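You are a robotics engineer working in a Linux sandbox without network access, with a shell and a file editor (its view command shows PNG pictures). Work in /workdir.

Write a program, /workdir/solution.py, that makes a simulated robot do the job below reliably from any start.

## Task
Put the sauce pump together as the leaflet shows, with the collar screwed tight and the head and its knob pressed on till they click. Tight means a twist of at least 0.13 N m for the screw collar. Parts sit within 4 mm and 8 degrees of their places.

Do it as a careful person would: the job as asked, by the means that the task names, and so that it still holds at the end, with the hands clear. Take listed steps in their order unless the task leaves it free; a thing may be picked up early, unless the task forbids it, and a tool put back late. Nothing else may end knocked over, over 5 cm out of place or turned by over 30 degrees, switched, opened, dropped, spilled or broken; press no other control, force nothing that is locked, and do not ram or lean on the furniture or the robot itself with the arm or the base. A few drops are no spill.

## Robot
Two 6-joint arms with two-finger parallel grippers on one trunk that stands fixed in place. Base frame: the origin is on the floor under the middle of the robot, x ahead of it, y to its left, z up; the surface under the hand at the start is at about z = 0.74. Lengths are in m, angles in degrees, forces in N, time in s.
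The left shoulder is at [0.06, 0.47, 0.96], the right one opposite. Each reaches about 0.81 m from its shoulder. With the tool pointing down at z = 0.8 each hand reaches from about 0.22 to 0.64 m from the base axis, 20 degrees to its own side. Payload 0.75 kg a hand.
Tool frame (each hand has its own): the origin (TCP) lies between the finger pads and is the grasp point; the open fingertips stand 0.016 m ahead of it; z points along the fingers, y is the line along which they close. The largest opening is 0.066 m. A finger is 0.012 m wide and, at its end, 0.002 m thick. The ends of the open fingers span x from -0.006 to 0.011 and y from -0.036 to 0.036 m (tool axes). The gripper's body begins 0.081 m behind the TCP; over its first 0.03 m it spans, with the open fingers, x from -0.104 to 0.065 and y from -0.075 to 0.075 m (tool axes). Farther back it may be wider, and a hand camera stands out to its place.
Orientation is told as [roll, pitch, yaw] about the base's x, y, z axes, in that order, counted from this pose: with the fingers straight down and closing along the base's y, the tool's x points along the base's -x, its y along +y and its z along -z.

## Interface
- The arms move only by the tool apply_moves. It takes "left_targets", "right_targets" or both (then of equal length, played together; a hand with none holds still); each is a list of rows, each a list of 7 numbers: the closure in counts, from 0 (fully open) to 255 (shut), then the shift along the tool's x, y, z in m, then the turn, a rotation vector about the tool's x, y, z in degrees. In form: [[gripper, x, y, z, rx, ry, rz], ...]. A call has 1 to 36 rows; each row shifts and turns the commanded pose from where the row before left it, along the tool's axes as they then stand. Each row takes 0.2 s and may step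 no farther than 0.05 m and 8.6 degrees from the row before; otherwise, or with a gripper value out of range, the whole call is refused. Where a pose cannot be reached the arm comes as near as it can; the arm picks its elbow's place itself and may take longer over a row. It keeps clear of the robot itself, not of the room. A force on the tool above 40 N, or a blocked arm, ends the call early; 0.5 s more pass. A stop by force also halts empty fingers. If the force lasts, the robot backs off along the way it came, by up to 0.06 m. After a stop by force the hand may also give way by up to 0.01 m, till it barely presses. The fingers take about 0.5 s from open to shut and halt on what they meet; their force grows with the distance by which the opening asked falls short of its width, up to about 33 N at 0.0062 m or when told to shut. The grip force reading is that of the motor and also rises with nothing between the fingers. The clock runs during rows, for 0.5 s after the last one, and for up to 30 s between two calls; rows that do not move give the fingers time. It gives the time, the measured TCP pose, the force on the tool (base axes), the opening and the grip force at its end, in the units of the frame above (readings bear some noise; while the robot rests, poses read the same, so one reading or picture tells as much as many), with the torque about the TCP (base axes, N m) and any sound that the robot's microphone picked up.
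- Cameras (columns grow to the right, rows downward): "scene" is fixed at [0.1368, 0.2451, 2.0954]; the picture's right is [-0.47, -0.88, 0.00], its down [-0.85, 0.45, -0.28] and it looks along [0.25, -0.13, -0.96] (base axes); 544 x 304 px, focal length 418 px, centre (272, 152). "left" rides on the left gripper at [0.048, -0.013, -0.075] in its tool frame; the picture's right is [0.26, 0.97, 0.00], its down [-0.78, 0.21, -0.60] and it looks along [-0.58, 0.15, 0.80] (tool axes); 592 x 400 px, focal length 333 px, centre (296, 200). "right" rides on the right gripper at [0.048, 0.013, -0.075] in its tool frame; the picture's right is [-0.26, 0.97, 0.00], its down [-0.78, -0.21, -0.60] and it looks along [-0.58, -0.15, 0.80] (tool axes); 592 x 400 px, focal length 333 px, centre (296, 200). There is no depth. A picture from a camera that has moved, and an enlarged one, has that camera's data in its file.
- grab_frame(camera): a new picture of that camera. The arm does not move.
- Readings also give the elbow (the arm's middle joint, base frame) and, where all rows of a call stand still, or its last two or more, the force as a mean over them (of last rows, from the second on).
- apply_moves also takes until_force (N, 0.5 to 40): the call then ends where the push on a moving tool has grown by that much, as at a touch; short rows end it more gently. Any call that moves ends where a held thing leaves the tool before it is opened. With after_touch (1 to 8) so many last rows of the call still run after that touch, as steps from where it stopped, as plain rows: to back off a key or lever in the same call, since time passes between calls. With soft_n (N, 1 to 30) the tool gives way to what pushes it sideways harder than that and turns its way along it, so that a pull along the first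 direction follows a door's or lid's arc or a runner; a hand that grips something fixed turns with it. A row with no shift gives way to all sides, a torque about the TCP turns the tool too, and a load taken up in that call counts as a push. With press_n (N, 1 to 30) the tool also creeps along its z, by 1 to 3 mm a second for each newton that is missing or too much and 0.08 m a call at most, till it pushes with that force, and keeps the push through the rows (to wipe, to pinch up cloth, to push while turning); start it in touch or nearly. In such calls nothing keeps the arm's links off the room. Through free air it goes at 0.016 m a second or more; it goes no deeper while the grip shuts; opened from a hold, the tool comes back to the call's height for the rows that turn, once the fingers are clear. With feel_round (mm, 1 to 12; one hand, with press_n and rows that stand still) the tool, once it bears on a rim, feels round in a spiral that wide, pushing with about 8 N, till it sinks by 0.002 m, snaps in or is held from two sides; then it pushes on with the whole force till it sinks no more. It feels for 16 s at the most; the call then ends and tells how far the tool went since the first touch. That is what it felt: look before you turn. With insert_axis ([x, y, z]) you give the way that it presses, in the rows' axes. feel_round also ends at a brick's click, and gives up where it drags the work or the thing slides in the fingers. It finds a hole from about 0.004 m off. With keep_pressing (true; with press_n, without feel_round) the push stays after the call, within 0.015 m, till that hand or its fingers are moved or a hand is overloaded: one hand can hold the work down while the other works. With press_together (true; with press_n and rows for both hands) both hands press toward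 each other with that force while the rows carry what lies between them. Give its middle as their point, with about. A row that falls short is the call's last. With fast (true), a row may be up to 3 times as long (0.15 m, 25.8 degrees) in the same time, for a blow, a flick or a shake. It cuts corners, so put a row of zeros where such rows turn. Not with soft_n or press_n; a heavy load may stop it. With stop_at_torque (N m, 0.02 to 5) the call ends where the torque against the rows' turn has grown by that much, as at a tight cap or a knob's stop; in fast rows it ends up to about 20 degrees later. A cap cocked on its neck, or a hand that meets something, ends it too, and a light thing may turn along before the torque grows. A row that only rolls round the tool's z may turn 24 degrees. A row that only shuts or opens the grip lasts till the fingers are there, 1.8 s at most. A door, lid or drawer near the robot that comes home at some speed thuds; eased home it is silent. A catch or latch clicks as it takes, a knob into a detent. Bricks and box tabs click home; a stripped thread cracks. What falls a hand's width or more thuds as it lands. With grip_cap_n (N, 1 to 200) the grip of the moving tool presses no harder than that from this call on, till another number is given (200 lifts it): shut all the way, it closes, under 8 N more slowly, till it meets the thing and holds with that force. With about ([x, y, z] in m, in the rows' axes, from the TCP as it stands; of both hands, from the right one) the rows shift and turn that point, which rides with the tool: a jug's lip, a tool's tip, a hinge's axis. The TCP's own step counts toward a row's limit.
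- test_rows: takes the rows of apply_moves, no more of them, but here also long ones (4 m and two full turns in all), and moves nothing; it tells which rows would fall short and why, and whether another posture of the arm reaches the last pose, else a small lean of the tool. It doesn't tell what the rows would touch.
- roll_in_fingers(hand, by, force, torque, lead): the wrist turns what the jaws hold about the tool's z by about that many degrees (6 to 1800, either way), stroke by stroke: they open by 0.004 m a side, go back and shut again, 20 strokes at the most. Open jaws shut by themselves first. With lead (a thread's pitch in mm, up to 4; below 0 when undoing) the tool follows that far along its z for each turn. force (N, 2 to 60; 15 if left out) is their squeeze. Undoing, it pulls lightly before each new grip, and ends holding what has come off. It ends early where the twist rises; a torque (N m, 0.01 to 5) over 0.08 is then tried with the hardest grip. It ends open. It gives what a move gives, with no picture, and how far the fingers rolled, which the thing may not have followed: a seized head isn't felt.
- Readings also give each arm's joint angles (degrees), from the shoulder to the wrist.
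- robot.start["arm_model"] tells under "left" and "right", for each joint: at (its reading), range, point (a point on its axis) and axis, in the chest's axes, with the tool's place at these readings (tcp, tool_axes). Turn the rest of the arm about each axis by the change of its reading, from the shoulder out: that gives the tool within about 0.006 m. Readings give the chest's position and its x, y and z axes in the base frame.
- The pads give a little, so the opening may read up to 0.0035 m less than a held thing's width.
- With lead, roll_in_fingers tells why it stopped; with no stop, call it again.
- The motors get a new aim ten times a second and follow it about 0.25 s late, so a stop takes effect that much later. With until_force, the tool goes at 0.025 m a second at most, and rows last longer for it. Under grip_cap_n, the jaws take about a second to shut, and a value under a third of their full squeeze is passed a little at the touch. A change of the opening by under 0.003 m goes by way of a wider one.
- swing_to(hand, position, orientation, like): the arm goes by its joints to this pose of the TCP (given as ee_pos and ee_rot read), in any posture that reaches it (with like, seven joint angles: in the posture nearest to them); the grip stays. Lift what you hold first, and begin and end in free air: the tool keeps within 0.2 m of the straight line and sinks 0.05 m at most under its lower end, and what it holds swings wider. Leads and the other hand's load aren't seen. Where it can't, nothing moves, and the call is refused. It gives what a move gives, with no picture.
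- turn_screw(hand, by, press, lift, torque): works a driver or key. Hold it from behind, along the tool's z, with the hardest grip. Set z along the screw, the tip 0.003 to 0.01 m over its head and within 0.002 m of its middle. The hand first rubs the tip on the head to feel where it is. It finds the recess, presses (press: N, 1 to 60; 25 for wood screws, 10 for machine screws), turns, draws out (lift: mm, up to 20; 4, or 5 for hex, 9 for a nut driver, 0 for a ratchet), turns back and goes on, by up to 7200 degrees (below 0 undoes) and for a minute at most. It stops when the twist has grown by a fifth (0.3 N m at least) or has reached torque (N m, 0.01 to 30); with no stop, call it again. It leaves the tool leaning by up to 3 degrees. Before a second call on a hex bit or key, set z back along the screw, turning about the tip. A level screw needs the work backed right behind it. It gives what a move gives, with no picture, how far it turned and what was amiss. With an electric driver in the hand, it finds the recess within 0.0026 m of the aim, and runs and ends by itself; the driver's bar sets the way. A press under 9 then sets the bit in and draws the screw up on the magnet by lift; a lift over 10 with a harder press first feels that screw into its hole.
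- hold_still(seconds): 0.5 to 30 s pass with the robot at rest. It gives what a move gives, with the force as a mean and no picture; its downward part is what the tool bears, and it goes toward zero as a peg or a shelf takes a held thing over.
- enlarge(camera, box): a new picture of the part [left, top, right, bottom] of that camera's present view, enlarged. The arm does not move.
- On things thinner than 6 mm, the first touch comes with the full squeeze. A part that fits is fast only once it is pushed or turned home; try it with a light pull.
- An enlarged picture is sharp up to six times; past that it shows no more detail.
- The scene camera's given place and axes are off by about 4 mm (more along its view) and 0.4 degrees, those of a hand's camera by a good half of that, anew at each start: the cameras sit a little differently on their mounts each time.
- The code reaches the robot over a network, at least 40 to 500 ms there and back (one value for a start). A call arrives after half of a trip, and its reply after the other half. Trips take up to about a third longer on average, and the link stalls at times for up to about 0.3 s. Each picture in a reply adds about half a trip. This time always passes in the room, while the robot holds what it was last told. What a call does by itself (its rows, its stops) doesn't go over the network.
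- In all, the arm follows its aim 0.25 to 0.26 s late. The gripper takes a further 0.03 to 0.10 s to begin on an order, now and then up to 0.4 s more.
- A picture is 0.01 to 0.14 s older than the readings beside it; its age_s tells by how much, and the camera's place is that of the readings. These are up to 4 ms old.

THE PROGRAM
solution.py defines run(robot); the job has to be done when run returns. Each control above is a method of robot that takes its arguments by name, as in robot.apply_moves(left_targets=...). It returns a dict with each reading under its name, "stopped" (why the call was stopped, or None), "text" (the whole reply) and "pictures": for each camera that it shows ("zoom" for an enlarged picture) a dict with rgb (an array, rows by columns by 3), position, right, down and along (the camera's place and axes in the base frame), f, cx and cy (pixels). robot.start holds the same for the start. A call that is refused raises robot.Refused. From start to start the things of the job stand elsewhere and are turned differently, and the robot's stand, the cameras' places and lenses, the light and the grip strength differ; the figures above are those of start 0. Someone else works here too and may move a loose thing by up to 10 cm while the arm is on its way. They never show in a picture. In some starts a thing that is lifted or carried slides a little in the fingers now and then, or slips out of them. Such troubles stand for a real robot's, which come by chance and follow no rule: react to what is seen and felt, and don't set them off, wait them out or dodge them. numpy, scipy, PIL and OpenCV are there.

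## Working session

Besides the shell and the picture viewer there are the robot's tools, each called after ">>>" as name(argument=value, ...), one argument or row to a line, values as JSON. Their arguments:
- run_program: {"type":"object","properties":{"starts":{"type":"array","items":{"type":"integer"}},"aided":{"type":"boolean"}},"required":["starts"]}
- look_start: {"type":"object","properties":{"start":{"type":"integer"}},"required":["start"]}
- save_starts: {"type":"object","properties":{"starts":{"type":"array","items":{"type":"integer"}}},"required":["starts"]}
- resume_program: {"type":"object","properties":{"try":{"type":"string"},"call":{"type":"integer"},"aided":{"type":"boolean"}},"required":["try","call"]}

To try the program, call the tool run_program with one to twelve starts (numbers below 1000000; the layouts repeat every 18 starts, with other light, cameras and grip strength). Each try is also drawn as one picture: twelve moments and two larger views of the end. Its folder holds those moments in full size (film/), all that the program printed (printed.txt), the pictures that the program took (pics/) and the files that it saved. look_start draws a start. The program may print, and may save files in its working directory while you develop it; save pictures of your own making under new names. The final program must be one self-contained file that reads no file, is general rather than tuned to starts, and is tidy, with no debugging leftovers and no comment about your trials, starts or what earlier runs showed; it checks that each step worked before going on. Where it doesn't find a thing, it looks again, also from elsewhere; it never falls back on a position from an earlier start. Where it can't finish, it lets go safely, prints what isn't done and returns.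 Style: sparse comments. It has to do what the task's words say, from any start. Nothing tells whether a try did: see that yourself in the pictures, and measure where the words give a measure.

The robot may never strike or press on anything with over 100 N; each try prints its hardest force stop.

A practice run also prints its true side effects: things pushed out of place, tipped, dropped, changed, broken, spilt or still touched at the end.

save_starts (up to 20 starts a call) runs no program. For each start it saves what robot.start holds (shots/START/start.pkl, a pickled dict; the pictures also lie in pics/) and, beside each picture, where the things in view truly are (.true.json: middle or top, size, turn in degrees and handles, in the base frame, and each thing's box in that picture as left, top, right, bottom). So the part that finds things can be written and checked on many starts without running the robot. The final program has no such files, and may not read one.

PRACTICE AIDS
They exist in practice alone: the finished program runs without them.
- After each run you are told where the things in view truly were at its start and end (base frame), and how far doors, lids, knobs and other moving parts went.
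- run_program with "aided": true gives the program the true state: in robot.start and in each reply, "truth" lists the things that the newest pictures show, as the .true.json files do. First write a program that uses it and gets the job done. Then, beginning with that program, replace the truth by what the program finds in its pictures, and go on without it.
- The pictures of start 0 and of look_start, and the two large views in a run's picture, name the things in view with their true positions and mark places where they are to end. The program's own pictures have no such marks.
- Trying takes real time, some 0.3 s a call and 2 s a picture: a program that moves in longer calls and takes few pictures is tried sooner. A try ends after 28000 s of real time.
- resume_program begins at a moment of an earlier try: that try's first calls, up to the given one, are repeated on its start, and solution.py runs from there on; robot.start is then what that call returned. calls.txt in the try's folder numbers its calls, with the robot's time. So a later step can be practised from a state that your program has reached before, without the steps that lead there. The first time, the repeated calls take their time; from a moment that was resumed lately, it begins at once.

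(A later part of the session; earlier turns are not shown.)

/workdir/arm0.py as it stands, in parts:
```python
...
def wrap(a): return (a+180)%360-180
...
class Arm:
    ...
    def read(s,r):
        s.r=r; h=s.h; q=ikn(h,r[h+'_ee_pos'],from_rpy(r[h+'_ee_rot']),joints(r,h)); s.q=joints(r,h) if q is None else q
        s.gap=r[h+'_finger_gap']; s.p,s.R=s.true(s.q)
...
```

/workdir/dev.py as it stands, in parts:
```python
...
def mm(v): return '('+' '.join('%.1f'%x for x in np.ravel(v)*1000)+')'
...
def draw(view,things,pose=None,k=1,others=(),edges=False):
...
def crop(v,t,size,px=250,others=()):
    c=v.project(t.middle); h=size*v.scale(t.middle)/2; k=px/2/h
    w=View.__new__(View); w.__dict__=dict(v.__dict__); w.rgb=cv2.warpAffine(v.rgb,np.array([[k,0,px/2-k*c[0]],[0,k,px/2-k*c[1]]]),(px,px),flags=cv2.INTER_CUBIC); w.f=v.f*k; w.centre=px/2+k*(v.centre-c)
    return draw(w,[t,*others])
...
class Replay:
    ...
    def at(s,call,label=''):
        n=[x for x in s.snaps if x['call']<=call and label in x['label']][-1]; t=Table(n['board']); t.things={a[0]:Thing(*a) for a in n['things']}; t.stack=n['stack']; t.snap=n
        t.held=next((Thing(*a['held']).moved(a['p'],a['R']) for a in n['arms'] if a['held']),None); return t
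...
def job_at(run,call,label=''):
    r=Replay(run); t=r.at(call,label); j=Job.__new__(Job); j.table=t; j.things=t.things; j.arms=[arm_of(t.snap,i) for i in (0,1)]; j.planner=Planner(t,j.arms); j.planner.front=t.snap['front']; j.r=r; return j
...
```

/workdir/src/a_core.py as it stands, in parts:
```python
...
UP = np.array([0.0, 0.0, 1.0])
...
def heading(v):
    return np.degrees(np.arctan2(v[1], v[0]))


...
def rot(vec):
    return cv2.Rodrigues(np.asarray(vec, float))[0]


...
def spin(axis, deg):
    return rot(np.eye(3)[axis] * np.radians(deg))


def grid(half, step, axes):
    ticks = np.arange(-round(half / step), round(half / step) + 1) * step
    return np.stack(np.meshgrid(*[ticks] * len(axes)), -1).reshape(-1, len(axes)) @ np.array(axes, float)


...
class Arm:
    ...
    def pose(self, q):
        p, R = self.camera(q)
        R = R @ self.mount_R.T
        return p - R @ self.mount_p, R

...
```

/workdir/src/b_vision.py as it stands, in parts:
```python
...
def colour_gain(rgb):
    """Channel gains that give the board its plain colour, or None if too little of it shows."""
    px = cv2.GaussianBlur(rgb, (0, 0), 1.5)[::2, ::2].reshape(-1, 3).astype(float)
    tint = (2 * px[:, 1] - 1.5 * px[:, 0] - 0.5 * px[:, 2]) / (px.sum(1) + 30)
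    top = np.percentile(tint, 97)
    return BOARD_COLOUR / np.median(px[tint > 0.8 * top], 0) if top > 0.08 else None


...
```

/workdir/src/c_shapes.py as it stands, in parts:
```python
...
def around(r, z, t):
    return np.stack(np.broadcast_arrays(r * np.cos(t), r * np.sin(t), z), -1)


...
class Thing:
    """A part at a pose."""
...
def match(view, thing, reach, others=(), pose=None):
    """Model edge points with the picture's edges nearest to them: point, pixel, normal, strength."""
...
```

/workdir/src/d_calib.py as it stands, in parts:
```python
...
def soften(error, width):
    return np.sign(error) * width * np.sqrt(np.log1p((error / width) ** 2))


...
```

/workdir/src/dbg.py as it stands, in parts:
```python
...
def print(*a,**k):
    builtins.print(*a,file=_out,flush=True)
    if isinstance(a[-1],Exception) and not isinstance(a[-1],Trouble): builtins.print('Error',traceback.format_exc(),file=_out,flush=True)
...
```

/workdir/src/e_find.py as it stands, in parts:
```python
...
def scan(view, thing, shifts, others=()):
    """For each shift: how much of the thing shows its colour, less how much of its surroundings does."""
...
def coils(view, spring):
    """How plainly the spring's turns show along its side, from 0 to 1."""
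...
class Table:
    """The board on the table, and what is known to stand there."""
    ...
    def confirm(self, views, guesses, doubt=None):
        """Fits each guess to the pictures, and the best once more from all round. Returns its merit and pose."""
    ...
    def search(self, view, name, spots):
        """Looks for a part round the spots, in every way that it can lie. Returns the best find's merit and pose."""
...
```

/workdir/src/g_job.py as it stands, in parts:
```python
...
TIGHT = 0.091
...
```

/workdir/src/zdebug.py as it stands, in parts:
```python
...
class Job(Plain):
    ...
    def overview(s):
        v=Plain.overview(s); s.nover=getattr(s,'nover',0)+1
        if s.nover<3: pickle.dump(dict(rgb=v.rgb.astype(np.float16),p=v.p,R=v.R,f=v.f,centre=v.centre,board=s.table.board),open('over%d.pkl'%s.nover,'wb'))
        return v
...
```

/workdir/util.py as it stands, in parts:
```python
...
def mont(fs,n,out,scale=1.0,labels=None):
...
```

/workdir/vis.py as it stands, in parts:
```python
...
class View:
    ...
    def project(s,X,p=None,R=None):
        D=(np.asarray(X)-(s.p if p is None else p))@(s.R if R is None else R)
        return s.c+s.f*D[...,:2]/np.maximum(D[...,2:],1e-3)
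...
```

```bash
cd /workdir && cat src/a_core.py src/d_calib.py
```

```text
"""Puts the sauce pump together: barrel, ball, spring, plunger, collar, head, knob."""
from itertools import product, takewhile

import cv2
import numpy as np
from scipy.optimize import least_squares, lsq_linear
from scipy.spatial import ConvexHull
from scipy.spatial.transform import Rotation

UP = np.array([0.0, 0.0, 1.0])
TABLE_Z = 0.74
BOARD_Z = 0.75
BOARD_HALF = np.array([0.159, 0.379])


class Trouble(Exception):
    """A step did not work; it may be tried again."""


def norm(v):
    return np.linalg.norm(v, axis=-1)


def unit(v):
    v = np.asarray(v, float)
    return v / np.maximum(norm(v), 1e-12)[..., None]


def wrap(deg):
    return (deg + 180) % 360 - 180


def heading(v):
    return np.degrees(np.arctan2(v[1], v[0]))


def angle(a, b):
    return np.degrees(np.arccos(np.clip(unit(a) @ unit(b), -1, 1)))


def rot(vec):
    return cv2.Rodrigues(np.asarray(vec, float))[0]


def rotvec(R):
    return Rotation.from_matrix(R).as_rotvec()


def spin(axis, deg):
    return rot(np.eye(3)[axis] * np.radians(deg))


def grid(half, step, axes):
    ticks = np.arange(-round(half / step), round(half / step) + 1) * step
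    return np.stack(np.meshgrid(*[ticks] * len(axes)), -1).reshape(-1, len(axes)) @ np.array(axes, float)


# ---------------------------------------------------------------- kinematics

DOWN = np.diag([-1.0, 1.0, -1.0])
FLANGE = np.array([[0.0, 0, 1], [0, 1, 0], [-1, 0, 0]])
UPPER, FORE, HAND, BEND = np.hypot(0.3, 0.06), 0.3, 0.2, np.arctan2(0.06, 0.3)
STIFFNESS = np.radians([43, 265, 227, 10, 37, 10.4])
JOINT_LOW = np.array([-100, -60, 26, -160, 9, -165])
JOINT_HIGH = np.array([130, 68.5, 160, 160, 116, 165])
OPENING = 0.066
PARK = np.array([0.0, -42, 135, 0, 75, 0])
ASIDE = np.array([95.0, 12, 75, 0, 75, 0])  # Out of sight of a fixed camera that looks over this shoulder.


def shoulder(side):
    return np.array([0.06, 0.47 * side, 0.96])


def tilted(azimuth, tilt):
    """Tool axes with the fingers raised by tilt from straight down, pointing toward azimuth."""
    return spin(2, azimuth) @ spin(1, -tilt) @ DOWN


def forward(side, q):
    """Tool position and axes, and a point on and the direction of each joint's axis."""
    a = spin(2, -side * q[0])
    b = a @ spin(1, q[1])
    c = b @ spin(1, q[2] - 90)
    d = c @ spin(0, -side * q[3])
    e = d @ spin(1, q[4])
    f = e @ spin(0, -side * q[5])
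    base = shoulder(side)
    elbow = base + b @ [0.06, 0, 0.3]
    wrist = elbow + FORE * c[:, 0]
    points = np.array([base, base, elbow, wrist, wrist, wrist])
    axes = np.array([-side * UP, a[:, 1], a[:, 1], -side * c[:, 0], d[:, 1], -side * e[:, 0]])
    return wrist + HAND * f[:, 0], f @ FLANGE, points, axes


def inverse(side, p, R):
    w = p - HAND * R[:, 2] - shoulder(side)
    c = (w @ w - UPPER ** 2 - FORE ** 2) / (2 * UPPER * FORE)
    if abs(c) > 1:
        return None
    e = np.arccos(c)
    lean = np.arctan2(norm(w[:2]), w[2]) - np.arctan2(FORE * np.sin(e), UPPER + FORE * np.cos(e))
    q1, q2 = np.degrees([lean - BEND, e + BEND])
    m = (spin(2, heading(w)) @ spin(1, q1 + q2 - 90)).T @ R @ FLANGE.T
    q3, q4, q5 = np.degrees([np.arctan2(m[1, 0], -m[2, 0]), np.arccos(np.clip(m[0, 0], -1, 1)),
                             np.arctan2(m[0, 1], m[0, 2])])
    return np.array([-side * heading(w), q1, q2, -side * q3, q4, -side * q5])


def allowed(q, slack=0):
    return q is not None and (q > JOINT_LOW - slack).all() and (q < JOINT_HIGH + slack).all()


def reachable(q):
    """Plans keep within the allowed joint angles; carrying them out may take a little more."""
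    return allowed(q, np.array([10, 1.5, 8, 10, 5, 8]))


def closure(gap):
    return int(np.clip(round(255 * (1 - gap / OPENING)), 0, 255))


class Arm:
    """One arm, commanded by its joints, with its friction and its reading errors taken out."""

    def __init__(self, robot, name):
        self.robot, self.name = robot, name
        self.side = 1 if name == "left" else -1
        self.errors, self.calibrated = np.zeros(18), False
        self.lens_R = spin(2, -14.8 * self.side) @ np.array([[0, -0.802, -0.5973], [1, 0, 0], [0, -0.5973, 0.802]])
        self.lens_R = Rotation.from_matrix(self.lens_R).as_matrix()
        self.lens_p = np.array([0.045, -0.0127 * self.side, -0.075])
        self.mount_p, self.mount_R = self.lens_p, self.lens_R
        self.grip, self.aim, self.held, self.sounds = 0, None, None, ""
        self.way, self.adrift = np.zeros(6), False
        self.bias = np.zeros((2, 6))
        self.read(robot.start)
        start = View(robot.start["pictures"][name], 1)
        self.told_p = np.array([0.0476, -0.0126 * self.side, -0.0751])
        self.told_shift, self.told_R = start.p - self.p - self.R @ self.told_p, self.R.T @ start.R
        self.gain = None
        self.home = ASIDE if robot.start["pictures"]["scene"]["position"][1] * self.side > 0.45 else PARK

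    def read(self, reply):
        self.reply = reply
        self.gap = reply[self.name + "_finger_gap"]
        R = Rotation.from_euler("xyz", reply[self.name + "_ee_rot"], degrees=True).as_matrix() @ DOWN
        self.set_reading(np.array(reply[self.name + "_ee_pos"]), R)

    def set_reading(self, p, R):
        q = inverse(self.side, p, R)
        self.q = np.delete(self.reply[self.name + "_joint angles"], 2) if q is None else q
        self.p, self.R = self.pose(self.q)

    def camera(self, q, errors=None):
        e = self.errors if errors is None else errors
        p, R = forward(self.side, q + e[:6])[:2]
        base, lean = shoulder(self.side), rot(np.radians(e[15:18]))
        p = base + lean @ (p + R @ (self.lens_p + e[6:9] / 1000) - base) + e[9:12] / 1000
        return p, lean @ R @ rot(np.radians(e[12:15])) @ self.lens_R

    def pose(self, q):
        p, R = self.camera(q)
        R = R @ self.mount_R.T
        return p - R @ self.mount_p, R

    def solve(self, p, R):
        e = self.errors
        base, lean = shoulder(self.side), rot(-np.radians(e[15:18]))
        F = lean @ R @ self.mount_R @ self.lens_R.T @ rot(-np.radians(e[12:15]))
        eye = base + lean @ (p + R @ self.mount_p - e[9:12] / 1000 - base)
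        q = inverse(self.side, eye - F @ (self.lens_p + e[6:9] / 1000), F)
        return None if q is None else q - e[:6]

    def aim_for(self, q, way, force=None):
        """The command under which joints that move the given way come to rest at q."""
        p, _, points, axes = forward(self.side, q)
        reach = norm(points[2:4, :2] - points[0, :2]) * np.sign([q[1] + 11.3, 1])
        load = 11.0 * reach[0] + 8.5 * reach[1] + 3.3 * (norm(p[:2] - points[0, :2]) - reach[1])
        low = np.array([-0.13, 0.05 * load, 0.15, -0.1, -0.2, -0.2]) + self.bias[0]
        high = np.array([0.11, 0.4 + 0.3 * load, 0.7, 0.25, 0.25, 0.2]) + self.bias[1]
        aim = q - (low + high) / 2 + way * (high - low) / 2
        if force is not None:
            aim = aim + (axes * np.cross(p - points, force)).sum(1) / STIFFNESS
        return aim

    def swing(self, q):
        aim = self.aim_for(q, np.zeros(6))
        p, R = forward(self.side, aim)[:2]
        rpy = Rotation.from_matrix(R @ DOWN).as_euler("xyz", degrees=True)
        try:
            self.read(self.robot.swing_to(hand=self.name, position=p.tolist(), orientation=rpy.tolist(),
                                          like=np.insert(aim, 2, 0).tolist()))
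        except self.robot.Refused:
            raise Trouble("the %s arm finds no way" % self.name)
        self.aim, self.way, self.adrift = aim, np.zeros(6), bool(self.reply["stopped"])
        self.must(self.reply["stopped"])

    def play(self, aims, **options):
        """Runs through joint commands, one to a row. Returns why it stopped, or None."""
        if self.adrift:  # Rows are relative, and a stop leaves the command somewhere unknown.
            self.swing(self.q)
        rows = []
        p0, R0 = forward(self.side, self.aim)[:2]
        for aim in aims:
            p1, R1 = forward(self.side, aim)[:2]
            turn = rotvec(R0.T @ R1)
            n = int(max(norm(p1 - p0) / 0.045, np.degrees(norm(turn)) / 8)) + 1
            for k in range(n):
                shift = (R0 @ rot(turn * k / n)).T @ (p1 - p0) / n
                rows.append([self.grip] + shift.tolist() + np.degrees(turn / n).tolist())
            p0, R0 = p1, R1
        self.aim = aims[-1]
        for k in range(0, len(rows), 36):
            self.read(self.robot.apply_moves(**{self.name + "_targets": rows[k:k + 36]}, **options))
            self.sounds += str(self.reply.get("heard", ""))
            stop = self.reply["stopped"] or next((key for key in self.reply if "out of reach" in key), None)
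            if stop:
                self.adrift = True
                return stop
        return None

    def must(self, stop):
        if stop:
            raise Trouble("the %s arm stopped: %s" % (self.name, stop))
        if self.slipped():
            raise Trouble("the %s has left the fingers" % self.held.name)

    def slipped(self):
        return self.held and abs(self.gap - GRIPS[self.held.name][2]) > 0.007

    def lead(self, path, force=None):
        """The commands that take the joints along the path while the tool pushes with that force."""
        aims, last = [], self.q
        if any(q is None for q in path):
            raise Trouble("the %s arm does not reach" % self.name)
        for q in path:
            self.way = np.clip(self.way + (q - last) / [0.04, 0.08, 0.06, 0.15, 0.12, 0.15], -1, 1)
            aims.append(self.aim_for(q, self.way, force))
            last = q
        return aims

    def follow(self, path, force=None):
        return self.play(self.lead(path, force))

    def straight(self, p, R, step=0.012):
        p0, R0 = self.p, self.R
        turn = rotvec(R @ R0.T)
        n = int(max(norm(p - p0) / step, np.degrees(norm(turn)) / 4)) + 1
        return [self.solve(p0 + (p - p0) * k / n, rot(turn * k / n) @ R0) for k in range(1, n + 1)]

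    def line(self, p, R=None, step=0.012, force=None):
        self.must(self.follow(self.straight(p, self.R if R is None else R, step), force))

    def retreat(self, shift, step=0.012):
        """Moves the hand by that shift, or by as much of it as the arm reaches."""
        path = [*takewhile(reachable, self.straight(self.p + shift, self.R, step))]
        if path:
            self.must(self.follow(path))

    def backed(self, q, far):
        """Postures that take the hand from q up and back by that far, as long as the arm reaches."""
        p, R = self.pose(q)
        path = [self.solve(p + s * unit(UP - 0.4 * R[:, 2]), R) for s in np.arange(0.022, far, 0.022)]
        return [q, *takewhile(reachable, path)]

    def sweep(self, q, rise, leave, come):
        """Joint path to q: it backs off by leave, swings with the shoulder raised by rise, and comes in from come."""
        (*out, a), (*home, b) = self.backed(self.q, leave), self.backed(q, come)
        far = max(norm(self.pose(b)[0] - self.pose(a)[0]) / 0.035, (abs(b - a) / [4, 4, 5, 9, 6, 9]).max())
        s = np.linspace(0, 1, int(far + rise / 2) + 4)
        path = a + (b - a) * (s * s * (3 - 2 * s))[:, None]
        path[:, 1] = np.maximum(path[:, 1] - rise * abs(np.sin(np.pi * s)) ** 1.5, JOINT_LOW[1])
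        return [*out, *path, *home[::-1]]

    def stroke(self, p, R, tip=np.zeros(3)):
        """Brings the tool's point tip near p. The joints stick, so it comes down there from a short run-up."""
        q = self.solve(p - R @ tip, R)
        lower = self.solve(p - R @ tip - 0.01 * UP, R)
        if q is None or lower is None:
            raise Trouble("the %s arm does not reach" % self.name)
        way = np.where(lower - q < -0.02, -1.0, 1.0)
        way[1] = 1
        run_up, (_, _, points, axes) = way * [0.45, 1.7, 1.45, 0.95, 1.55, 0.9], forward(self.side, q)
        sideways = np.cross(axes, p - points).T[:2] * np.radians(run_up) / 0.007
        run_up *= lsq_linear(np.r_[sideways, np.eye(6)], np.r_[0, 0, np.ones(6)], (0.45, 1.6)).x
        for k in range(4):
            start, aim = self.aim_for(q - run_up, -way), self.aim_for(q, way)
            self.must(self.play([aim + (start - aim) * s for s in (1, 1, 0.3, 0, 0)] + [self.aim_for(q, 0 * way)]))
            self.way = 0 * way
            self.bias[(way < 0).astype(int), range(6)] += np.clip(self.q - q, -0.6, 0.6) * 0.35
            self.bias = np.clip(self.bias, -0.7, 0.7)
            if norm(self.p + self.R @ tip - p) < 0.0022 + 0.0003 * k:
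                break

    def settle(self, p, tip=np.zeros(3), tol=0.0005):
        """Coaxes the tool's point tip over p, leaving the shoulder stuck where it is."""
        strain = np.zeros(6)
        for k in range(8):
            point = self.p + self.R @ tip
            if norm((p - point)[:2]) < tol * (1 + 0.08 * k):
                break
            _, _, points, axes = forward(self.side, self.q)
            slack = np.array([0.0002, 0.0002, 0.0012])
            J = np.radians(np.r_[(np.cross(axes, point - points) / slack).T, axes.T[:2] / np.radians(0.7),
                                 np.eye(6) / np.radians([0.4, 0.01, 0.6, 1, 1, 1])])
            step = np.linalg.lstsq(J, np.r_[(p - point) / slack, np.zeros(8)], rcond=None)[0]
            strain = 0.8 * strain + 0.6 * step
            aim = self.aim_for(self.q + step, np.zeros(6))
            self.must(self.play([aim + strain] * 3 + [aim]))

    def dip(self, depth):
        """Lowers the tool by the shoulder alone; friction keeps the other joints, and so the aim, as they are."""
        self.way = np.eye(6)[1]
        q = self.q + self.way * np.degrees(depth / norm((self.p - shoulder(self.side))[:2]))
        self.must(self.play([self.aim_for((self.q + q) / 2, self.way)] + [self.aim_for(q, self.way)] * 2))

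    def drift(self, p, depth):
        """How a point that rides with the tool moves in such a dip."""
        arm = p - shoulder(self.side)
        return depth * (unit(arm * [1, 1, 0]) * arm[2] / norm(arm[:2]) - UP)

    def rest(self):
        """Takes the strain off the joints, so that they stop creeping."""
        self.way = np.zeros(6)
        return self.play([self.aim_for(self.q, self.way)])

    def fingers(self, gap, rows=2, **options):
        self.grip = closure(gap)
        self.way = np.zeros(6)
        return self.play([self.aim_for(self.q, self.way)] * rows, **options)

    def facing(self, p):
        return heading(p - shoulder(self.side))

    def hand(self, pieces=6):
        return Hand(self.side, self.p, self.R, self.gap + 0.002 * (self.held is not None), pieces)

    def carried(self):
        return self.held.moved(self.p, self.R)

    def carry(self, thing):
        self.held = thing.moved(-self.p).moved(0, self.R.T)

    def look(self, target=None, size=None):
        """A picture from this hand, enlarged to show that size round the target if one is given."""
        if target is None:
            picture = self.robot.grab_frame(camera=self.name)["pictures"][self.name]
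        else:
            start = self.robot.start["pictures"][self.name]
            whole = np.array(start["rgb"].shape[1::-1])
            eye, R = self.camera(self.q)
            D = (target - eye) @ R
            span = whole * np.clip(start["f"] * size / D[2] / whole[1], 0.2, 1)
            corner = np.clip(whole / 2 + start["f"] * D[:2] / D[2] - span / 2, 0, whole - span)
            area = np.r_[corner, corner + span].astype(int).tolist()
            picture = self.robot.enlarge(camera=self.name, box=area)["pictures"]["zoom"]
        if self.gain is None:
            self.gain = colour_gain(picture["rgb"])
        view = View(picture, 1 if self.gain is None else self.gain)
        R = view.R @ self.told_R.T
        self.set_reading(view.p - self.told_shift - R @ self.told_p, R)
        view.q, view.gap, view.hands = self.q, self.gap, [self.hand(2)]
        view.p, view.R = self.camera(self.q)
        view.doubt = np.array([1, 1, 0.8, 0.2, 0.2, 0.2])
        return view

    def viewpoint(self, target, far, tilt, turn, inward=0.3):
        """Joints that show the target from that far, turned so far off the arm's line; inward is toward the fingers."""
        R = tilted(self.facing(target) + self.side * turn, tilt)
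        q = self.solve(target - R @ (far * unit([-inward, 0.08 * self.side, 0.95]) + self.mount_p), R)
        return q if allowed(q) else None

    def covers(self, q, X):
        """Which points the camera shows from that posture, with the fingers open."""
        eye, R = self.camera(q)
        D = (X - eye) @ R
        framed = (abs(D[:, :2]) < D[:, 2:] * [0.82, 0.55]).all(1)
        return framed & ~Hand(self.side, *self.pose(q), OPENING, 2).hides(X, eye, 0.001)


# ---------------------------------------------------------------- calibration

ERROR_SIZES = np.array([3, 2, 2, 4, 3, 3, 4, 4, 4, 12, 12, 4, 0.3, 0.3, 0.3, 0.3, 0.3, 0.3])


def soften(error, width):
    return np.sign(error) * width * np.sqrt(np.log1p((error / width) ** 2))


def calibrate(arm, views, board, crock=None):
    """Finds the arm's reading errors from the board's rim and the crock. Returns the typical miss in pixels."""
    rims = [view.rays(board_rim(view)) for view in views]
    x = np.append(arm.errors, [0, 0])

    def misses(x, marks):
        out = []
        for view, rays, mark in zip(views, rims, marks):
            eye, R = arm.camera(view.q, x[:-2])
            out.append(view.f * rim_error(eye, rays @ R.T, board))
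            if mark:
                X, u, n, strength = mark
                out.append(((view.project(X + np.append(x[-2:], 0) / 1000, (eye, R)) - u) * n).sum(1) * strength)
        return np.concatenate(out)

    marks = [None] * len(views)
    for width, reach in ((20, 0), (6, 0), (2, 0), (1, 0.003), (0.7, 0.0015)):
        if reach and crock:
            marks = [match(view, crock, reach, pose=arm.camera(view.q, x[:-2])) for view in views]
        x = least_squares(lambda x: np.r_[0.6 * soften(misses(x, marks), width), x / np.append(ERROR_SIZES, [2, 2])],
                          x, method="lm", ftol=1e-4).x
    arm.errors = x[:-2]
    for view in views:
        view.p, view.R = arm.camera(view.q)
    return np.percentile(abs(misses(x, marks)), 70)


def true_up(view, board):
    """Corrects the fixed camera's pose so that it shows the board where the board is taken to be."""
    rays, x = view.rays(board_rim(view)), np.zeros(6)

    def pose(x):
        return view.p + x[:3] * 0.006, rot(np.radians(x[3:] * 0.5)) @ view.R

    for width in (6, 2, 1):
        x = least_squares(lambda x: np.r_[soften(view.f * rim_error(pose(x)[0], rays @ pose(x)[1].T, board), width), x],
                          x, method="lm").x
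    view.p, view.R = pose(x)


FINGER_EDGES = np.array([[(-5.6, 0.2, 13.8), (-20.6, 4.3, -28.8)], [(-3, 0, 16), (3, 0, 16)],
                         [(5.2, 2.9, 14.2), (10.4, 13.9, -11)]]) / 1000


def find_fingers(arm, views):
    """Finds where the camera sits relative to the fingertips. Returns the typical miss in pixels."""
    def outline(view):
        a, b = (np.concatenate([(FINGER_EDGES[:, k] + [0, view.gap / 2, 0]) * [1, s, 1] for s in (1, -1)]) for k in (0, 1))
        P = (a + (b - a) * np.linspace(0, 1, 10)[:, None, None]).reshape(-1, 3)
        R = view.R @ arm.mount_R.T
        return view.p + (P - arm.lens_p) @ R.T, np.tile(unit(b - a), (10, 1)) @ R.T, R

    shifts, contrast = grid(0.007, 0.001, np.eye(3)), 0
    for view in views:
        X, T, R = outline(view)
        t = unit(view.project(X + T * 1e-4) - view.project(X))
        u, level = view.project(X - (shifts @ R.T)[:, None]), view.rgb.mean(2)
        one, other = (view.at(level, u + k * t[:, ::-1] * [1, -1]) for k in (2.5, -2.5))
        contrast = contrast + np.minimum(abs(one - other) / (one + other + 20), 0.5).mean(1)
    shift = shifts[contrast.argmax()]
    for reach in (4, 2):
        marks = [(view, X, R, *view.edges_near(X - R @ shift, T, reach)) for view in views for X, T, R in [outline(view)]]
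        result = least_squares(lambda s: np.concatenate([((view.project(X - R @ s) - u) * n).sum(1) * strength
                                                         for view, X, R, u, n, strength in marks]),
                               shift, loss="cauchy", f_scale=0.5, x_scale=0.001)
        shift = result.x
    arm.mount_p = arm.lens_p + shift
    return np.percentile(abs(result.fun), 70)
```

```bash
cd /workdir && sed -n '/199 p71/,/set down spring/p' runs/057_start501/dbg.txt | cut -c1-150 | head; grep -h "sight spring" runs/057_*/dbg.txt | cut -c1-100; cat > an84.py <<'E'
exec(open('dev.py').read())
def overview_at(run,first_pic,call):
    j=job_at(run,call); r=j.r; ks=iter(range(first_pic,first_pic+12))
    def pic():
        f=r.files[next(ks)-1]; d=json.load(open(f[:-4]+'.json')); d['rgb']=np.array(Image.open(f).convert('RGB')); return d
    class Rb:
        def grab_frame(s,camera): return {'pictures':{'scene':pic()}}
        def enlarge(s,camera,box): return {'pictures':{'zoom':pic()}}
    j.robot=Rb(); j.park=lambda a:None
    return j,j.overview()
if __name__=='__main__':
    j,v=overview_at('057_start501',63,190); t=j.table; sp=t.things['spring']
    m,g=t.confirm([v],[sp]); print(m,coils(v,g),mm(g.middle),mm(sp.middle)); ims=[crop(v,g,.12)]
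    m,g=t.search(v,'spring',[sp.middle]); print(m,coils(v,g),mm(g.middle),g.axis); ims.append(crop(v,g,.12))
    _l=lies
    lies=lambda n:_l(n)[1:]
    m,g=t.search(v,'spring',[sp.middle]); print(m,coils(v,g),mm(g.middle),g.axis); ims.append(crop(v,g,.12))
    mont(ims,3,'pics/m1.png')
E
python3 an84.py
```

```text
[199 p71] survey cro(13.7 -2.3 -0.3) kno(12.5 -1.2 0.1) col(12.0 -1.5 -0.1) plu(13.6 -1.9 -0.1) hea(12.6 -1.0 2.1) bar(12.7 -1.6 -0.4) spr(9.4 -9.6 19
[202 p73]  sight spring left 1 0.52 err(12.7 -1.3 0.9) tilt 88/90
[204 p74]  sight spring left 2 0.59 err(14.6 -2.7 -3.4) tilt 88/90
[208 p74]  grasp spring tilt 72 cost 3.6 gap 22.0 [26. 30. 97. 21. 55. 73.]
[210 p75]   in hand [0.55 0.58] (0.7 0.5 -0.9) 1.0
[217 p75]  set down spring [0.4278 0.1478 0.75  ] lean 0
[117 p40]  sight spring right 1 0.49 err(3.8 10.0 -8.4) tilt 4/0
[119 p41]  sight spring right 1 0.58 err(-1.3 4.0 0.1) tilt 1/0
[121 p42]  sight spring right 2 0.54 err(-0.2 4.2 -0.4) tilt 1/0
[139 p50]  sight spring left 1 0.62 err(0.4 2.0 -4.3) tilt 79/90
[141 p51]  sight spring left 2 0.53 err(-0.3 0.8 -6.4) tilt 79/90
[134 p47]  sight spring left 1 0.81 err(-6.0 10.8 1.5) tilt 0/0
[136 p48]  sight spring left 2 0.75 err(-3.6 10.9 1.9) tilt 1/0
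[153 p55]  sight spring left 1 0.70 err(-0.3 4.0 -5.6) tilt 94/90
[155 p56]  sight spring left 2 0.63 err(-1.3 9.9 -2.9) tilt 89/90
[158 p57]  sight spring left 2 0.58 err(-2.4 8.0 -2.9) tilt 90/90
[116 p45]  sight spring left 1 0.69 err(11.1 -0.2 1.5) tilt 0/0
[118 p46]  sight spring left 2 0.69 err(11.2 -2.7 2.2) tilt 1/0
[158 p58]  sight spring left 1 0.63 err(14.7 -4.8 -3.0) tilt 87/90
[160 p59]  sight spring left 2 0.56 err(13.5 -2.8 -3.4) tilt 83/90
[202 p73]  sight spring left 1 0.52 err(12.7 -1.3 0.9) tilt 88/90
[204 p74]  sight spring left 2 0.59 err(14.6 -2.7 -3.4) tilt 88/90
[235 p78]  sight spring left 1 0.73 err(11.7 -0.2 0.4) tilt 0/180
[237 p79]  sight spring left 2 0.71 err(11.1 -2.8 2.0) tilt 1/180
[114 p41]  sight spring left 1 0.70 err(0.9 -0.7 0.7) tilt 0/0
[116 p42]  sight spring left 2 0.73 err(1.3 -3.2 2.1) tilt 1/0
[137 p52]  sight spring left 1 0.61 err(2.2 -1.4 2.0) tilt 90/90
[139 p53]  sight spring left 2 0.74 err(4.0 -1.6 -0.4) tilt 89/90
0.46859897948761314 1.0 (424.3 190.4 761.1) (424.1 188.9 761.3)
0.6100536789581172 1.0 (434.6 208.2 761.1) [ 0.5019  0.8648 -0.0124]
0.6778374210645747 1.0 (434.6 208.2 761.1) [ 0.5019  0.8648 -0.0124]
```

View /workdir/pics/m1.png

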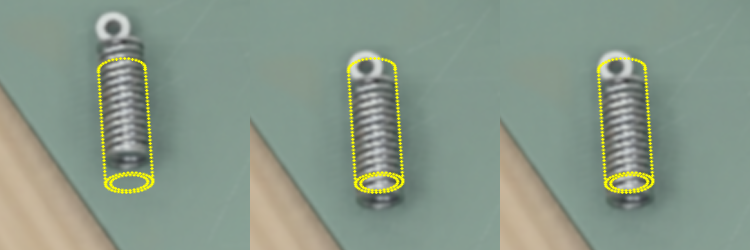

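>>> run_program(
  starts=[1000,1001,1002,1003,1004],
)

```text
start 1000: the program ran to its end; ended at 1088 s after 510 calls; force stops 0; side effects: none; picture: runs/058_start1000/film.png
truly, at the start (base frame, m): pump barrel middle [0.368, 0.212, 0.759], turned -106.0 degrees; valve ball middle [0.448, 0.148, 0.758], turned 0.0 degrees; pump spring middle [0.403, 0.055, 0.77], turned 48.0 degrees; pump plunger middle [0.585, 0.25, 0.8], turned -90.0 degrees; screw collar middle [0.531, -0.15, 0.771], turned 104.0 degrees; pump head middle [0.574, -0.287, 0.768], turned 97.0 degrees; push knob middle [0.432, 0.0, 0.76], turned -69.0 degrees; sauce crock middle [0.555, 0.01, 0.804], turned -90.0 degrees; green prep board middle [0.585, 0.01, 0.749], turned -90.0 degrees
truly, at the end (base frame, m): pump plunger middle [0.551, 0.012, 0.888], turned -151.0 degrees; screw collar middle [0.551, 0.012, 0.862], turned 177.0 degrees; pump head middle [0.518, 0.013, 0.94], turned -92.0 degrees; push knob middle [0.551, 0.012, 0.958], turned -118.0 degrees; yellow drumette middle [0.52, -0.499, 0.759], turned -2.0 degrees; brown drumette middle [0.52, -0.438, 0.758], turned -176.0 degrees; oblong dish middle [0.52, -0.5, 0.746], turned 180.0 degrees; red drumette middle [0.52, -0.562, 0.758], turned 176.0 degrees
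trouble: the collar is not where it was

start 1001: the program ran to its end; ended at 996 s after 523 calls; force stops 0; side effects: none; picture: runs/058_start1001/film.png
truly, at the start (base frame, m): pump barrel middle [0.611, 0.293, 0.806], turned -165.0 degrees; valve ball middle [0.557, 0.193, 0.758], turned -50.0 degrees; pump spring middle [0.346, 0.195, 0.77], turned -95.0 degrees; pump plunger middle [0.535, 0.25, 0.8], turned -90.0 degrees; screw collar middle [0.567, -0.241, 0.771], turned -22.0 degrees; pump head middle [0.414, -0.115, 0.768], turned -161.0 degrees; push knob middle [0.402, 0.039, 0.76], turned 18.0 degrees; sauce crock middle [0.505, 0.01, 0.804], turned -90.0 degrees; green prep board middle [0.535, 0.01, 0.749], turned -90.0 degrees
truly, at the end (base frame, m): pump plunger middle [0.502, 0.012, 0.888], turned -89.0 degrees; screw collar middle [0.503, 0.012, 0.862], turned -78.0 degrees; pump head middle [0.469, 0.012, 0.939], turned -90.0 degrees; push knob middle [0.502, 0.012, 0.958], turned 28.0 degrees; yellow drumette middle [0.47, -0.499, 0.759], turned -2.0 degrees; brown drumette middle [0.47, -0.438, 0.758], turned -176.0 degrees; oblong dish middle [0.47, -0.5, 0.746], turned -180.0 degrees; red drumette middle [0.47, -0.562, 0.758], turned 176.0 degrees; dip tub middle [0.51, -0.7, 0.756], turned -90.0 degrees

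start 1002: the program ran to its end; ended at 1067 s after 553 calls; force stops 0; side effects: none; picture: runs/058_start1002/film.png
truly, at the start (base frame, m): pump barrel middle [0.343, 0.118, 0.796], turned -9.0 degrees; valve ball middle [0.347, 0.246, 0.748], turned -23.0 degrees; pump spring middle [0.345, -0.011, 0.77], turned -125.0 degrees; pump plunger middle [0.535, 0.35, 0.8], turned -90.0 degrees; screw collar middle [0.564, -0.062, 0.771], turned -96.0 degrees; pump head middle [0.442, -0.246, 0.768], turned -16.0 degrees; push knob middle [0.611, 0.084, 0.76], turned 149.0 degrees; sauce crock middle [0.505, 0.11, 0.804], turned -90.0 degrees; green prep board middle [0.535, 0.11, 0.749], turned -90.0 degrees; brown drumette middle [0.47, -0.338, 0.758], turned -176.0 degrees; yellow drumette middle [0.47, -0.399, 0.759], turned -2.0 degrees; oblong dish middle [0.47, -0.4, 0.746], turned -180.0 degrees
truly, at the end (base frame, m): pump plunger middle [0.505, 0.111, 0.888], turned -110.0 degrees; screw collar middle [0.505, 0.111, 0.862], turned -84.0 degrees; pump head middle [0.472, 0.11, 0.94], turned -88.0 degrees; push knob middle [0.505, 0.111, 0.958], turned 81.0 degrees; yellow drumette middle [0.47, -0.399, 0.759], turned -2.0 degrees; red drumette middle [0.47, -0.462, 0.758], turned 176.0 degrees; oblong dish middle [0.47, -0.4, 0.746], turned -180.0 degrees; brown drumette middle [0.47, -0.338, 0.758], turned -176.0 degrees; dip tub middle [0.51, -0.6, 0.756], turned -90.0 degrees

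start 1003: the program ran to its end; ended at 1267 s after 728 calls; force stops 0; side effects: none; picture: runs/058_start1003/film.png
truly, at the start (base frame, m): pump barrel middle [0.392, 0.192, 0.806], turned 83.0 degrees; valve ball middle [0.474, 0.284, 0.758], turned -37.0 degrees; pump spring middle [0.602, 0.302, 0.78], turned 38.0 degrees; pump plunger middle [0.535, 0.25, 0.8], turned -90.0 degrees; screw collar middle [0.477, 0.17, 0.771], turned 40.0 degrees; pump head middle [0.389, -0.045, 0.768], turned -141.0 degrees; push knob middle [0.562, -0.093, 0.76], turned 143.0 degrees; sauce crock middle [0.505, 0.01, 0.804], turned -90.0 degrees; green prep board middle [0.535, 0.01, 0.749], turned -90.0 degrees
truly, at the end (base frame, m): pump barrel middle [0.506, 0.002, 0.822], turned 103.0 degrees; pump plunger middle [0.506, 0.001, 0.888], turned -91.0 degrees; screw collar middle [0.506, 0.001, 0.862], turned 31.0 degrees; pump head middle [0.474, 0.006, 0.94], turned -99.0 degrees; push knob middle [0.507, 0.002, 0.958], turned 129.0 degrees; yellow drumette middle [0.47, -0.499, 0.759], turned -2.0 degrees; brown drumette middle [0.47, -0.438, 0.758], turned -176.0 degrees; oblong dish middle [0.47, -0.5, 0.746], turned -180.0 degrees; red drumette middle [0.47, -0.562, 0.758], turned 176.0 degrees

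start 1004: the program ran to its end; ended at 998 s after 513 calls; force stops 0; side effects: none; picture: runs/058_start1004/film.png
truly, at the start (base frame, m): pump barrel middle [0.358, 0.269, 0.796], turned -92.0 degrees; valve ball middle [0.345, -0.025, 0.748], turned -176.0 degrees; pump spring middle [0.504, 0.095, 0.78], turned 172.0 degrees; pump plunger middle [0.535, 0.25, 0.8], turned -90.0 degrees; screw collar middle [0.428, -0.302, 0.771], turned -146.0 degrees; pump head middle [0.471, -0.184, 0.768], turned -179.0 degrees; push knob middle [0.409, 0.048, 0.76], turned 178.0 degrees; sauce crock middle [0.505, 0.01, 0.804], turned -90.0 degrees; green prep board middle [0.535, 0.01, 0.749], turned -90.0 degrees
truly, at the end (base frame, m): pump plunger middle [0.504, 0.005, 0.888], turned -155.0 degrees; screw collar middle [0.505, 0.005, 0.862], turned 142.0 degrees; pump head middle [0.471, 0.008, 0.941], turned -97.0 degrees; push knob middle [0.504, 0.004, 0.959], turned -159.0 degrees; yellow drumette middle [0.47, -0.499, 0.759], turned -2.0 degrees; brown drumette middle [0.47, -0.438, 0.758], turned -176.0 degrees; oblong dish middle [0.47, -0.5, 0.746], turned 180.0 degrees; red drumette middle [0.47, -0.562, 0.758], turned 176.0 degrees
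```

View /workdir/runs/058_start1003/film.png

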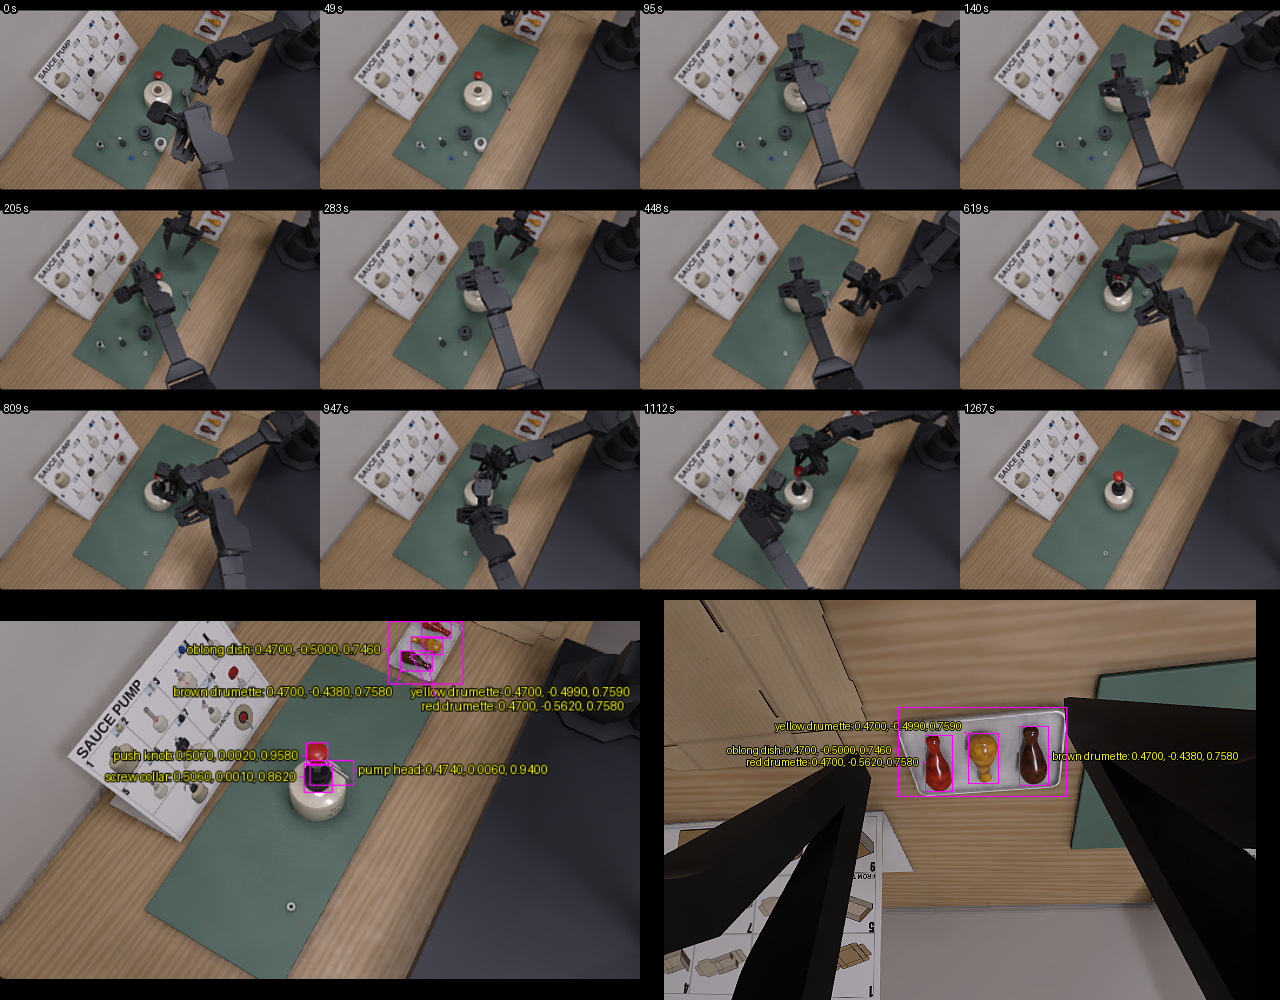

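```bash
cd /workdir; ls runs/058_start1003 runs/058_start1003/film; ls runs/058_start1003/pics | wc -l; head -c 600 runs/058_start1003/calls.txt; echo; tail -3 runs/058_start1003/calls.txt | cut -c1-200; cat runs/058_start100*/printed.txt
```

```text
runs/058_start1003:
calls.txt
film
film.png
pics
printed.txt
solution.py

runs/058_start1003/film:
00_0s.png
01_49s.png
02_95s.png
03_140s.png
04_205s.png
05_283s.png
06_448s.png
07_619s.png
08_809s.png
09_947s.png
10_1112s.png
11_1267s.png
340
1 1.8 s swing_to
2 4.3 s swing_to
3 4.3 s grab_frame
4 4.5 s enlarge
5 4.6 s enlarge
6 4.7 s enlarge
7 4.7 s enlarge
8 4.8 s enlarge
9 5.0 s enlarge
10 5.0 s enlarge
11 5.1 s enlarge
12 5.2 s enlarge
13 5.3 s enlarge
14 21.6 s apply_moves
15 21.7 s grab_frame
16 24.1 s apply_moves
17 24.2 s grab_frame
18 25.4 s apply_moves
19 25.4 s grab_frame
20 29.8 s apply_moves
21 29.9 s grab_frame
22 32.3 s apply_moves
23 32.4 s grab_frame
24 35.6 s apply_moves
25 35.6 s grab_frame
26 38.3 s apply_moves
27 38.3 s grab_frame
28 43.1 s apply_moves
29 46.5 s apply_moves
30 46.5 s grab_frame
31 49.0 s apply_m
726 1259.5 s apply_moves
727 1259.5 s enlarge
728 1266.6 s apply_moves
trouble: the collar is not where it was
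```

```bash
cd /workdir && cat > judge.py <<'E'
exec(open('dev.py').read())
def load(f):
    j=json.load(open(f[:-4]+'.json')); j['rgb']=np.array(Image.open(f).convert('RGB')); return j
ims=[];labs=[]
for d in sys.argv[1:]:
    fs=sorted((f for f in glob.glob(d+'/pics/*.png') if '/000_' not in f),key=lambda f:int(f.split('/')[-1].split('_')[0]))
    ims.append(load(fs[-1])['rgb']); labs.append(d[-4:]); print(d,len(fs))
mont(ims,3,'pics/m1.png',labels=labs)
E
python3 judge.py runs/058_*
```

```text
runs/058_start1000 147
runs/058_start1001 132
runs/058_start1002 156
runs/058_start1003 167
runs/058_start1004 135
```

View /workdir/pics/m1.png

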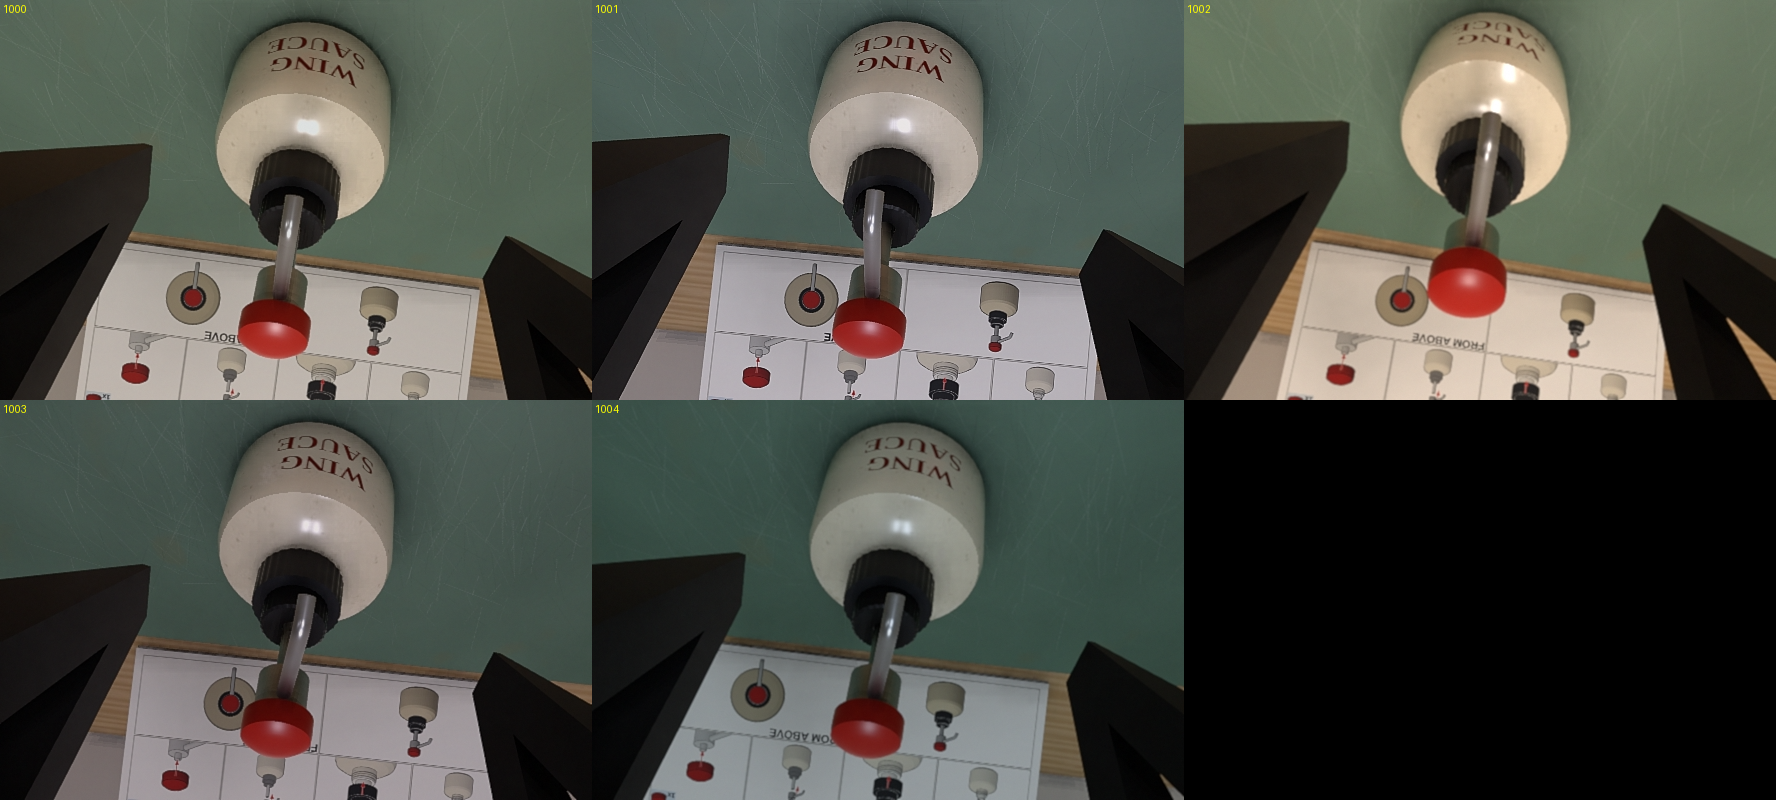

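```bash
cd /workdir && cat > judge.py <<'E'
exec(open('dev.py').read())
def load(f):
    j=json.load(open(f[:-4]+'.json')); j['rgb']=np.array(Image.open(f).convert('RGB')); return j
ims=[];labs=[]
for a in sys.argv[1:]:
    d,x,y=a.split(','); d=glob.glob('runs/*_start'+d)[-1]; foot=np.array([float(x),float(y),.75])
    fs=sorted((f for f in glob.glob(d+'/pics/*.png') if '/000_' not in f),key=lambda f:int(f.split('/')[-1].split('_')[0]))
    p=load(fs[-1]); v=View(p,colour_gain(p['rgb']))
    T=[Thing('crock',foot),Thing('collar',foot+TIGHT*UP),Thing('knob',foot+.198*UP)]
    for it in range(3):
        us=[]
        for t in (T[0],T[2]):
            sh=grid(.04,.002,v.R.T[:2]); us.append(v.project(t.middle+sh[scan(v,t,sh,[o for o in T if o is not t]).argmax()]))
        X=np.array([T[0].middle,T[2].middle]); pose=lambda k:(v.p+k[:3]*.012,rot(np.radians(k[3:]*3))@v.R)
        v.p,v.R=pose(least_squares(lambda k:np.r_[(v.project(X,pose(k))-us).ravel()/2,k],np.zeros(6)).x)
    for reach in (.008,.005,.003,.002,.001,.001):
        ms=[match(v,t,reach,[o for o in T if o is not t]) for t in T]; pose=lambda k:(v.p+k[:3]*.012,rot(np.radians(k[3:]*3))@v.R)
        r=least_squares(lambda k:np.r_[np.concatenate([soften(((v.project(X,pose(k))-u)*n).sum(1)*s,reach*600) for X,u,n,s in ms]),k],np.zeros(6)); v.p,v.R=pose(r.x)
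    turn,z=np.meshgrid(np.arange(0,360,.5),np.arange(.016,.058,.001))
    r,g,_=cv2.split(v.at(v.rgb,v.project(foot+around(.06,z,np.radians(turn))))+1)
    pl=[cv2.morphologyEx(c,cv2.MORPH_CLOSE,np.ones((1,15),np.uint8)) for c in (r,g)]
    ink=(g<.88*pl[1])&(r/pl[0]>1.03*g/pl[1])&(abs(wrap(turn-heading(v.p-foot)))<50); e=np.percentile(turn[ink],[.5,99.5])
    t=Table(np.zeros(3)); t.things={k.name:k for k in T}
    m,h=t.confirm([v],[Thing('head',foot+.172*UP,spin(2,180+k)) for k in range(-21,22,3)],[.3,.3,.5,.3,.3,3])
    print(d,'label %.1f (span %.0f) spout %.1f (%.2f) -> off %.1f'%(e.mean(),e[1]-e[0],heading(h.R[:,0])%360,m,wrap(heading(h.R[:,0])-e.mean())))
    ims.append(draw(v,T+[h])[:,150:450]); labs.append(d[-4:])
mont(ims,5,'pics/m1.png',labels=labs)
E
python3 judge.py 1000,.551,.012 1001,.502,.012 1002,.505,.111 1003,.506,.001 1004,.504,.005
python3 - <<'E'
for s in range(1000,1005):
    L=[l.split() for l in open('/workdir/runs/058_start%d/calls.txt'%s)]
    import re
    t=''.join({'apply_moves':'.','enlarge':'E','grab_frame':'G','swing_to':'s'}[l[3]] for l in L)
    print(s,re.sub(r'\.{4,}',lambda m:'(%d)'%len(m.group()),t[180:-100]))
E
```

```text
runs/058_start1000 label 174.5 (span 62) spout 174.7 (0.59) -> off 0.2
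runs/058_start1001 label 179.6 (span 62) spout 179.8 (0.63) -> off 0.2
runs/058_start1002 label 179.1 (span 56) spout 181.9 (0.65) -> off 2.7
runs/058_start1003 label 169.8 (span 62) spout 170.4 (0.60) -> off 0.7
runs/058_start1004 label 170.5 (span 57) spout 171.7 (0.60) -> off 1.2
1000 (5)E.EG(7)E..E.EG.GEEEEEEEEEE.E.E(8)E.EG...E.EG(4)E.EG(8)E(4)G(6)G(6)G(6)G(6)G(6)G(6)G(6)G(6)G...E.E.E.E.E.E.E.E.E.E.E.E.E...G...E.E.E.E.E.E.E.E.E.E.E(6)E..E.E(5)G(8)E.E(9)
1001 .EG(11)E.EG(15)E..E.E(13)E.EG(7)E.EG..E.EG(10)E(4)G(9)G(6)G(6)G(7)G(9)G(7)G(7)G(5)E.E.E.E.E.E.E.E.E.E.E.E...G..E.E.E.E.E.E.E.E.E.E(6)E..E.E(8)E.EG(13)E.EG..
1002 (6)E.EG..E.EG(7)E..E.E(8)E.EG(5)E.EG(7)E..EG.E(5)G(9)E.E(10)E.EG..E.EG..E.EG(8)E.EG(10)E(4)G(6)G(6)G(6)G(6)G(6)G(6)G..E.E.E.E.E.E.E.E.E.E.E.E.E...G..E.E.E.E.E.E.E.E.E.E.E.E.E...G..E.E.E.E.E.E.E.E.E.E(6)E..E.E
1003 (9)E.EG(14)E..E.E(11)E.EG...E.EG..E.EG(8)E.EG(7)E.EG(9)E.E..E.E(10)E.EG(4)E.EG...E.EG(13)E(4)G(6)G(6)G(8)G(14)G(14)G(14)G(14)G(10)E.E.E.E.E.E.E.E.E.E.E.E.E...G(10)E.E.E.E.E.E.E.E.E(6)E..E.E(19)E.EG(12)E.EG(9)E.EG(25)E.EG(11)E.EG(9)E.EG(20)E..E.E...
1004 .E.EG(10)E..E.EG.E(10)E.EG..E.EG..E.EG(12)E(4)G(6)G(6)G(10)G(6)G(6)G(14)G(14)G(10)E.E.E.E.E.E.E.E.E.E.E.E.E...G(10)E.E.E.E.E.E(6)E..E.E(16)E.EG(4)
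```

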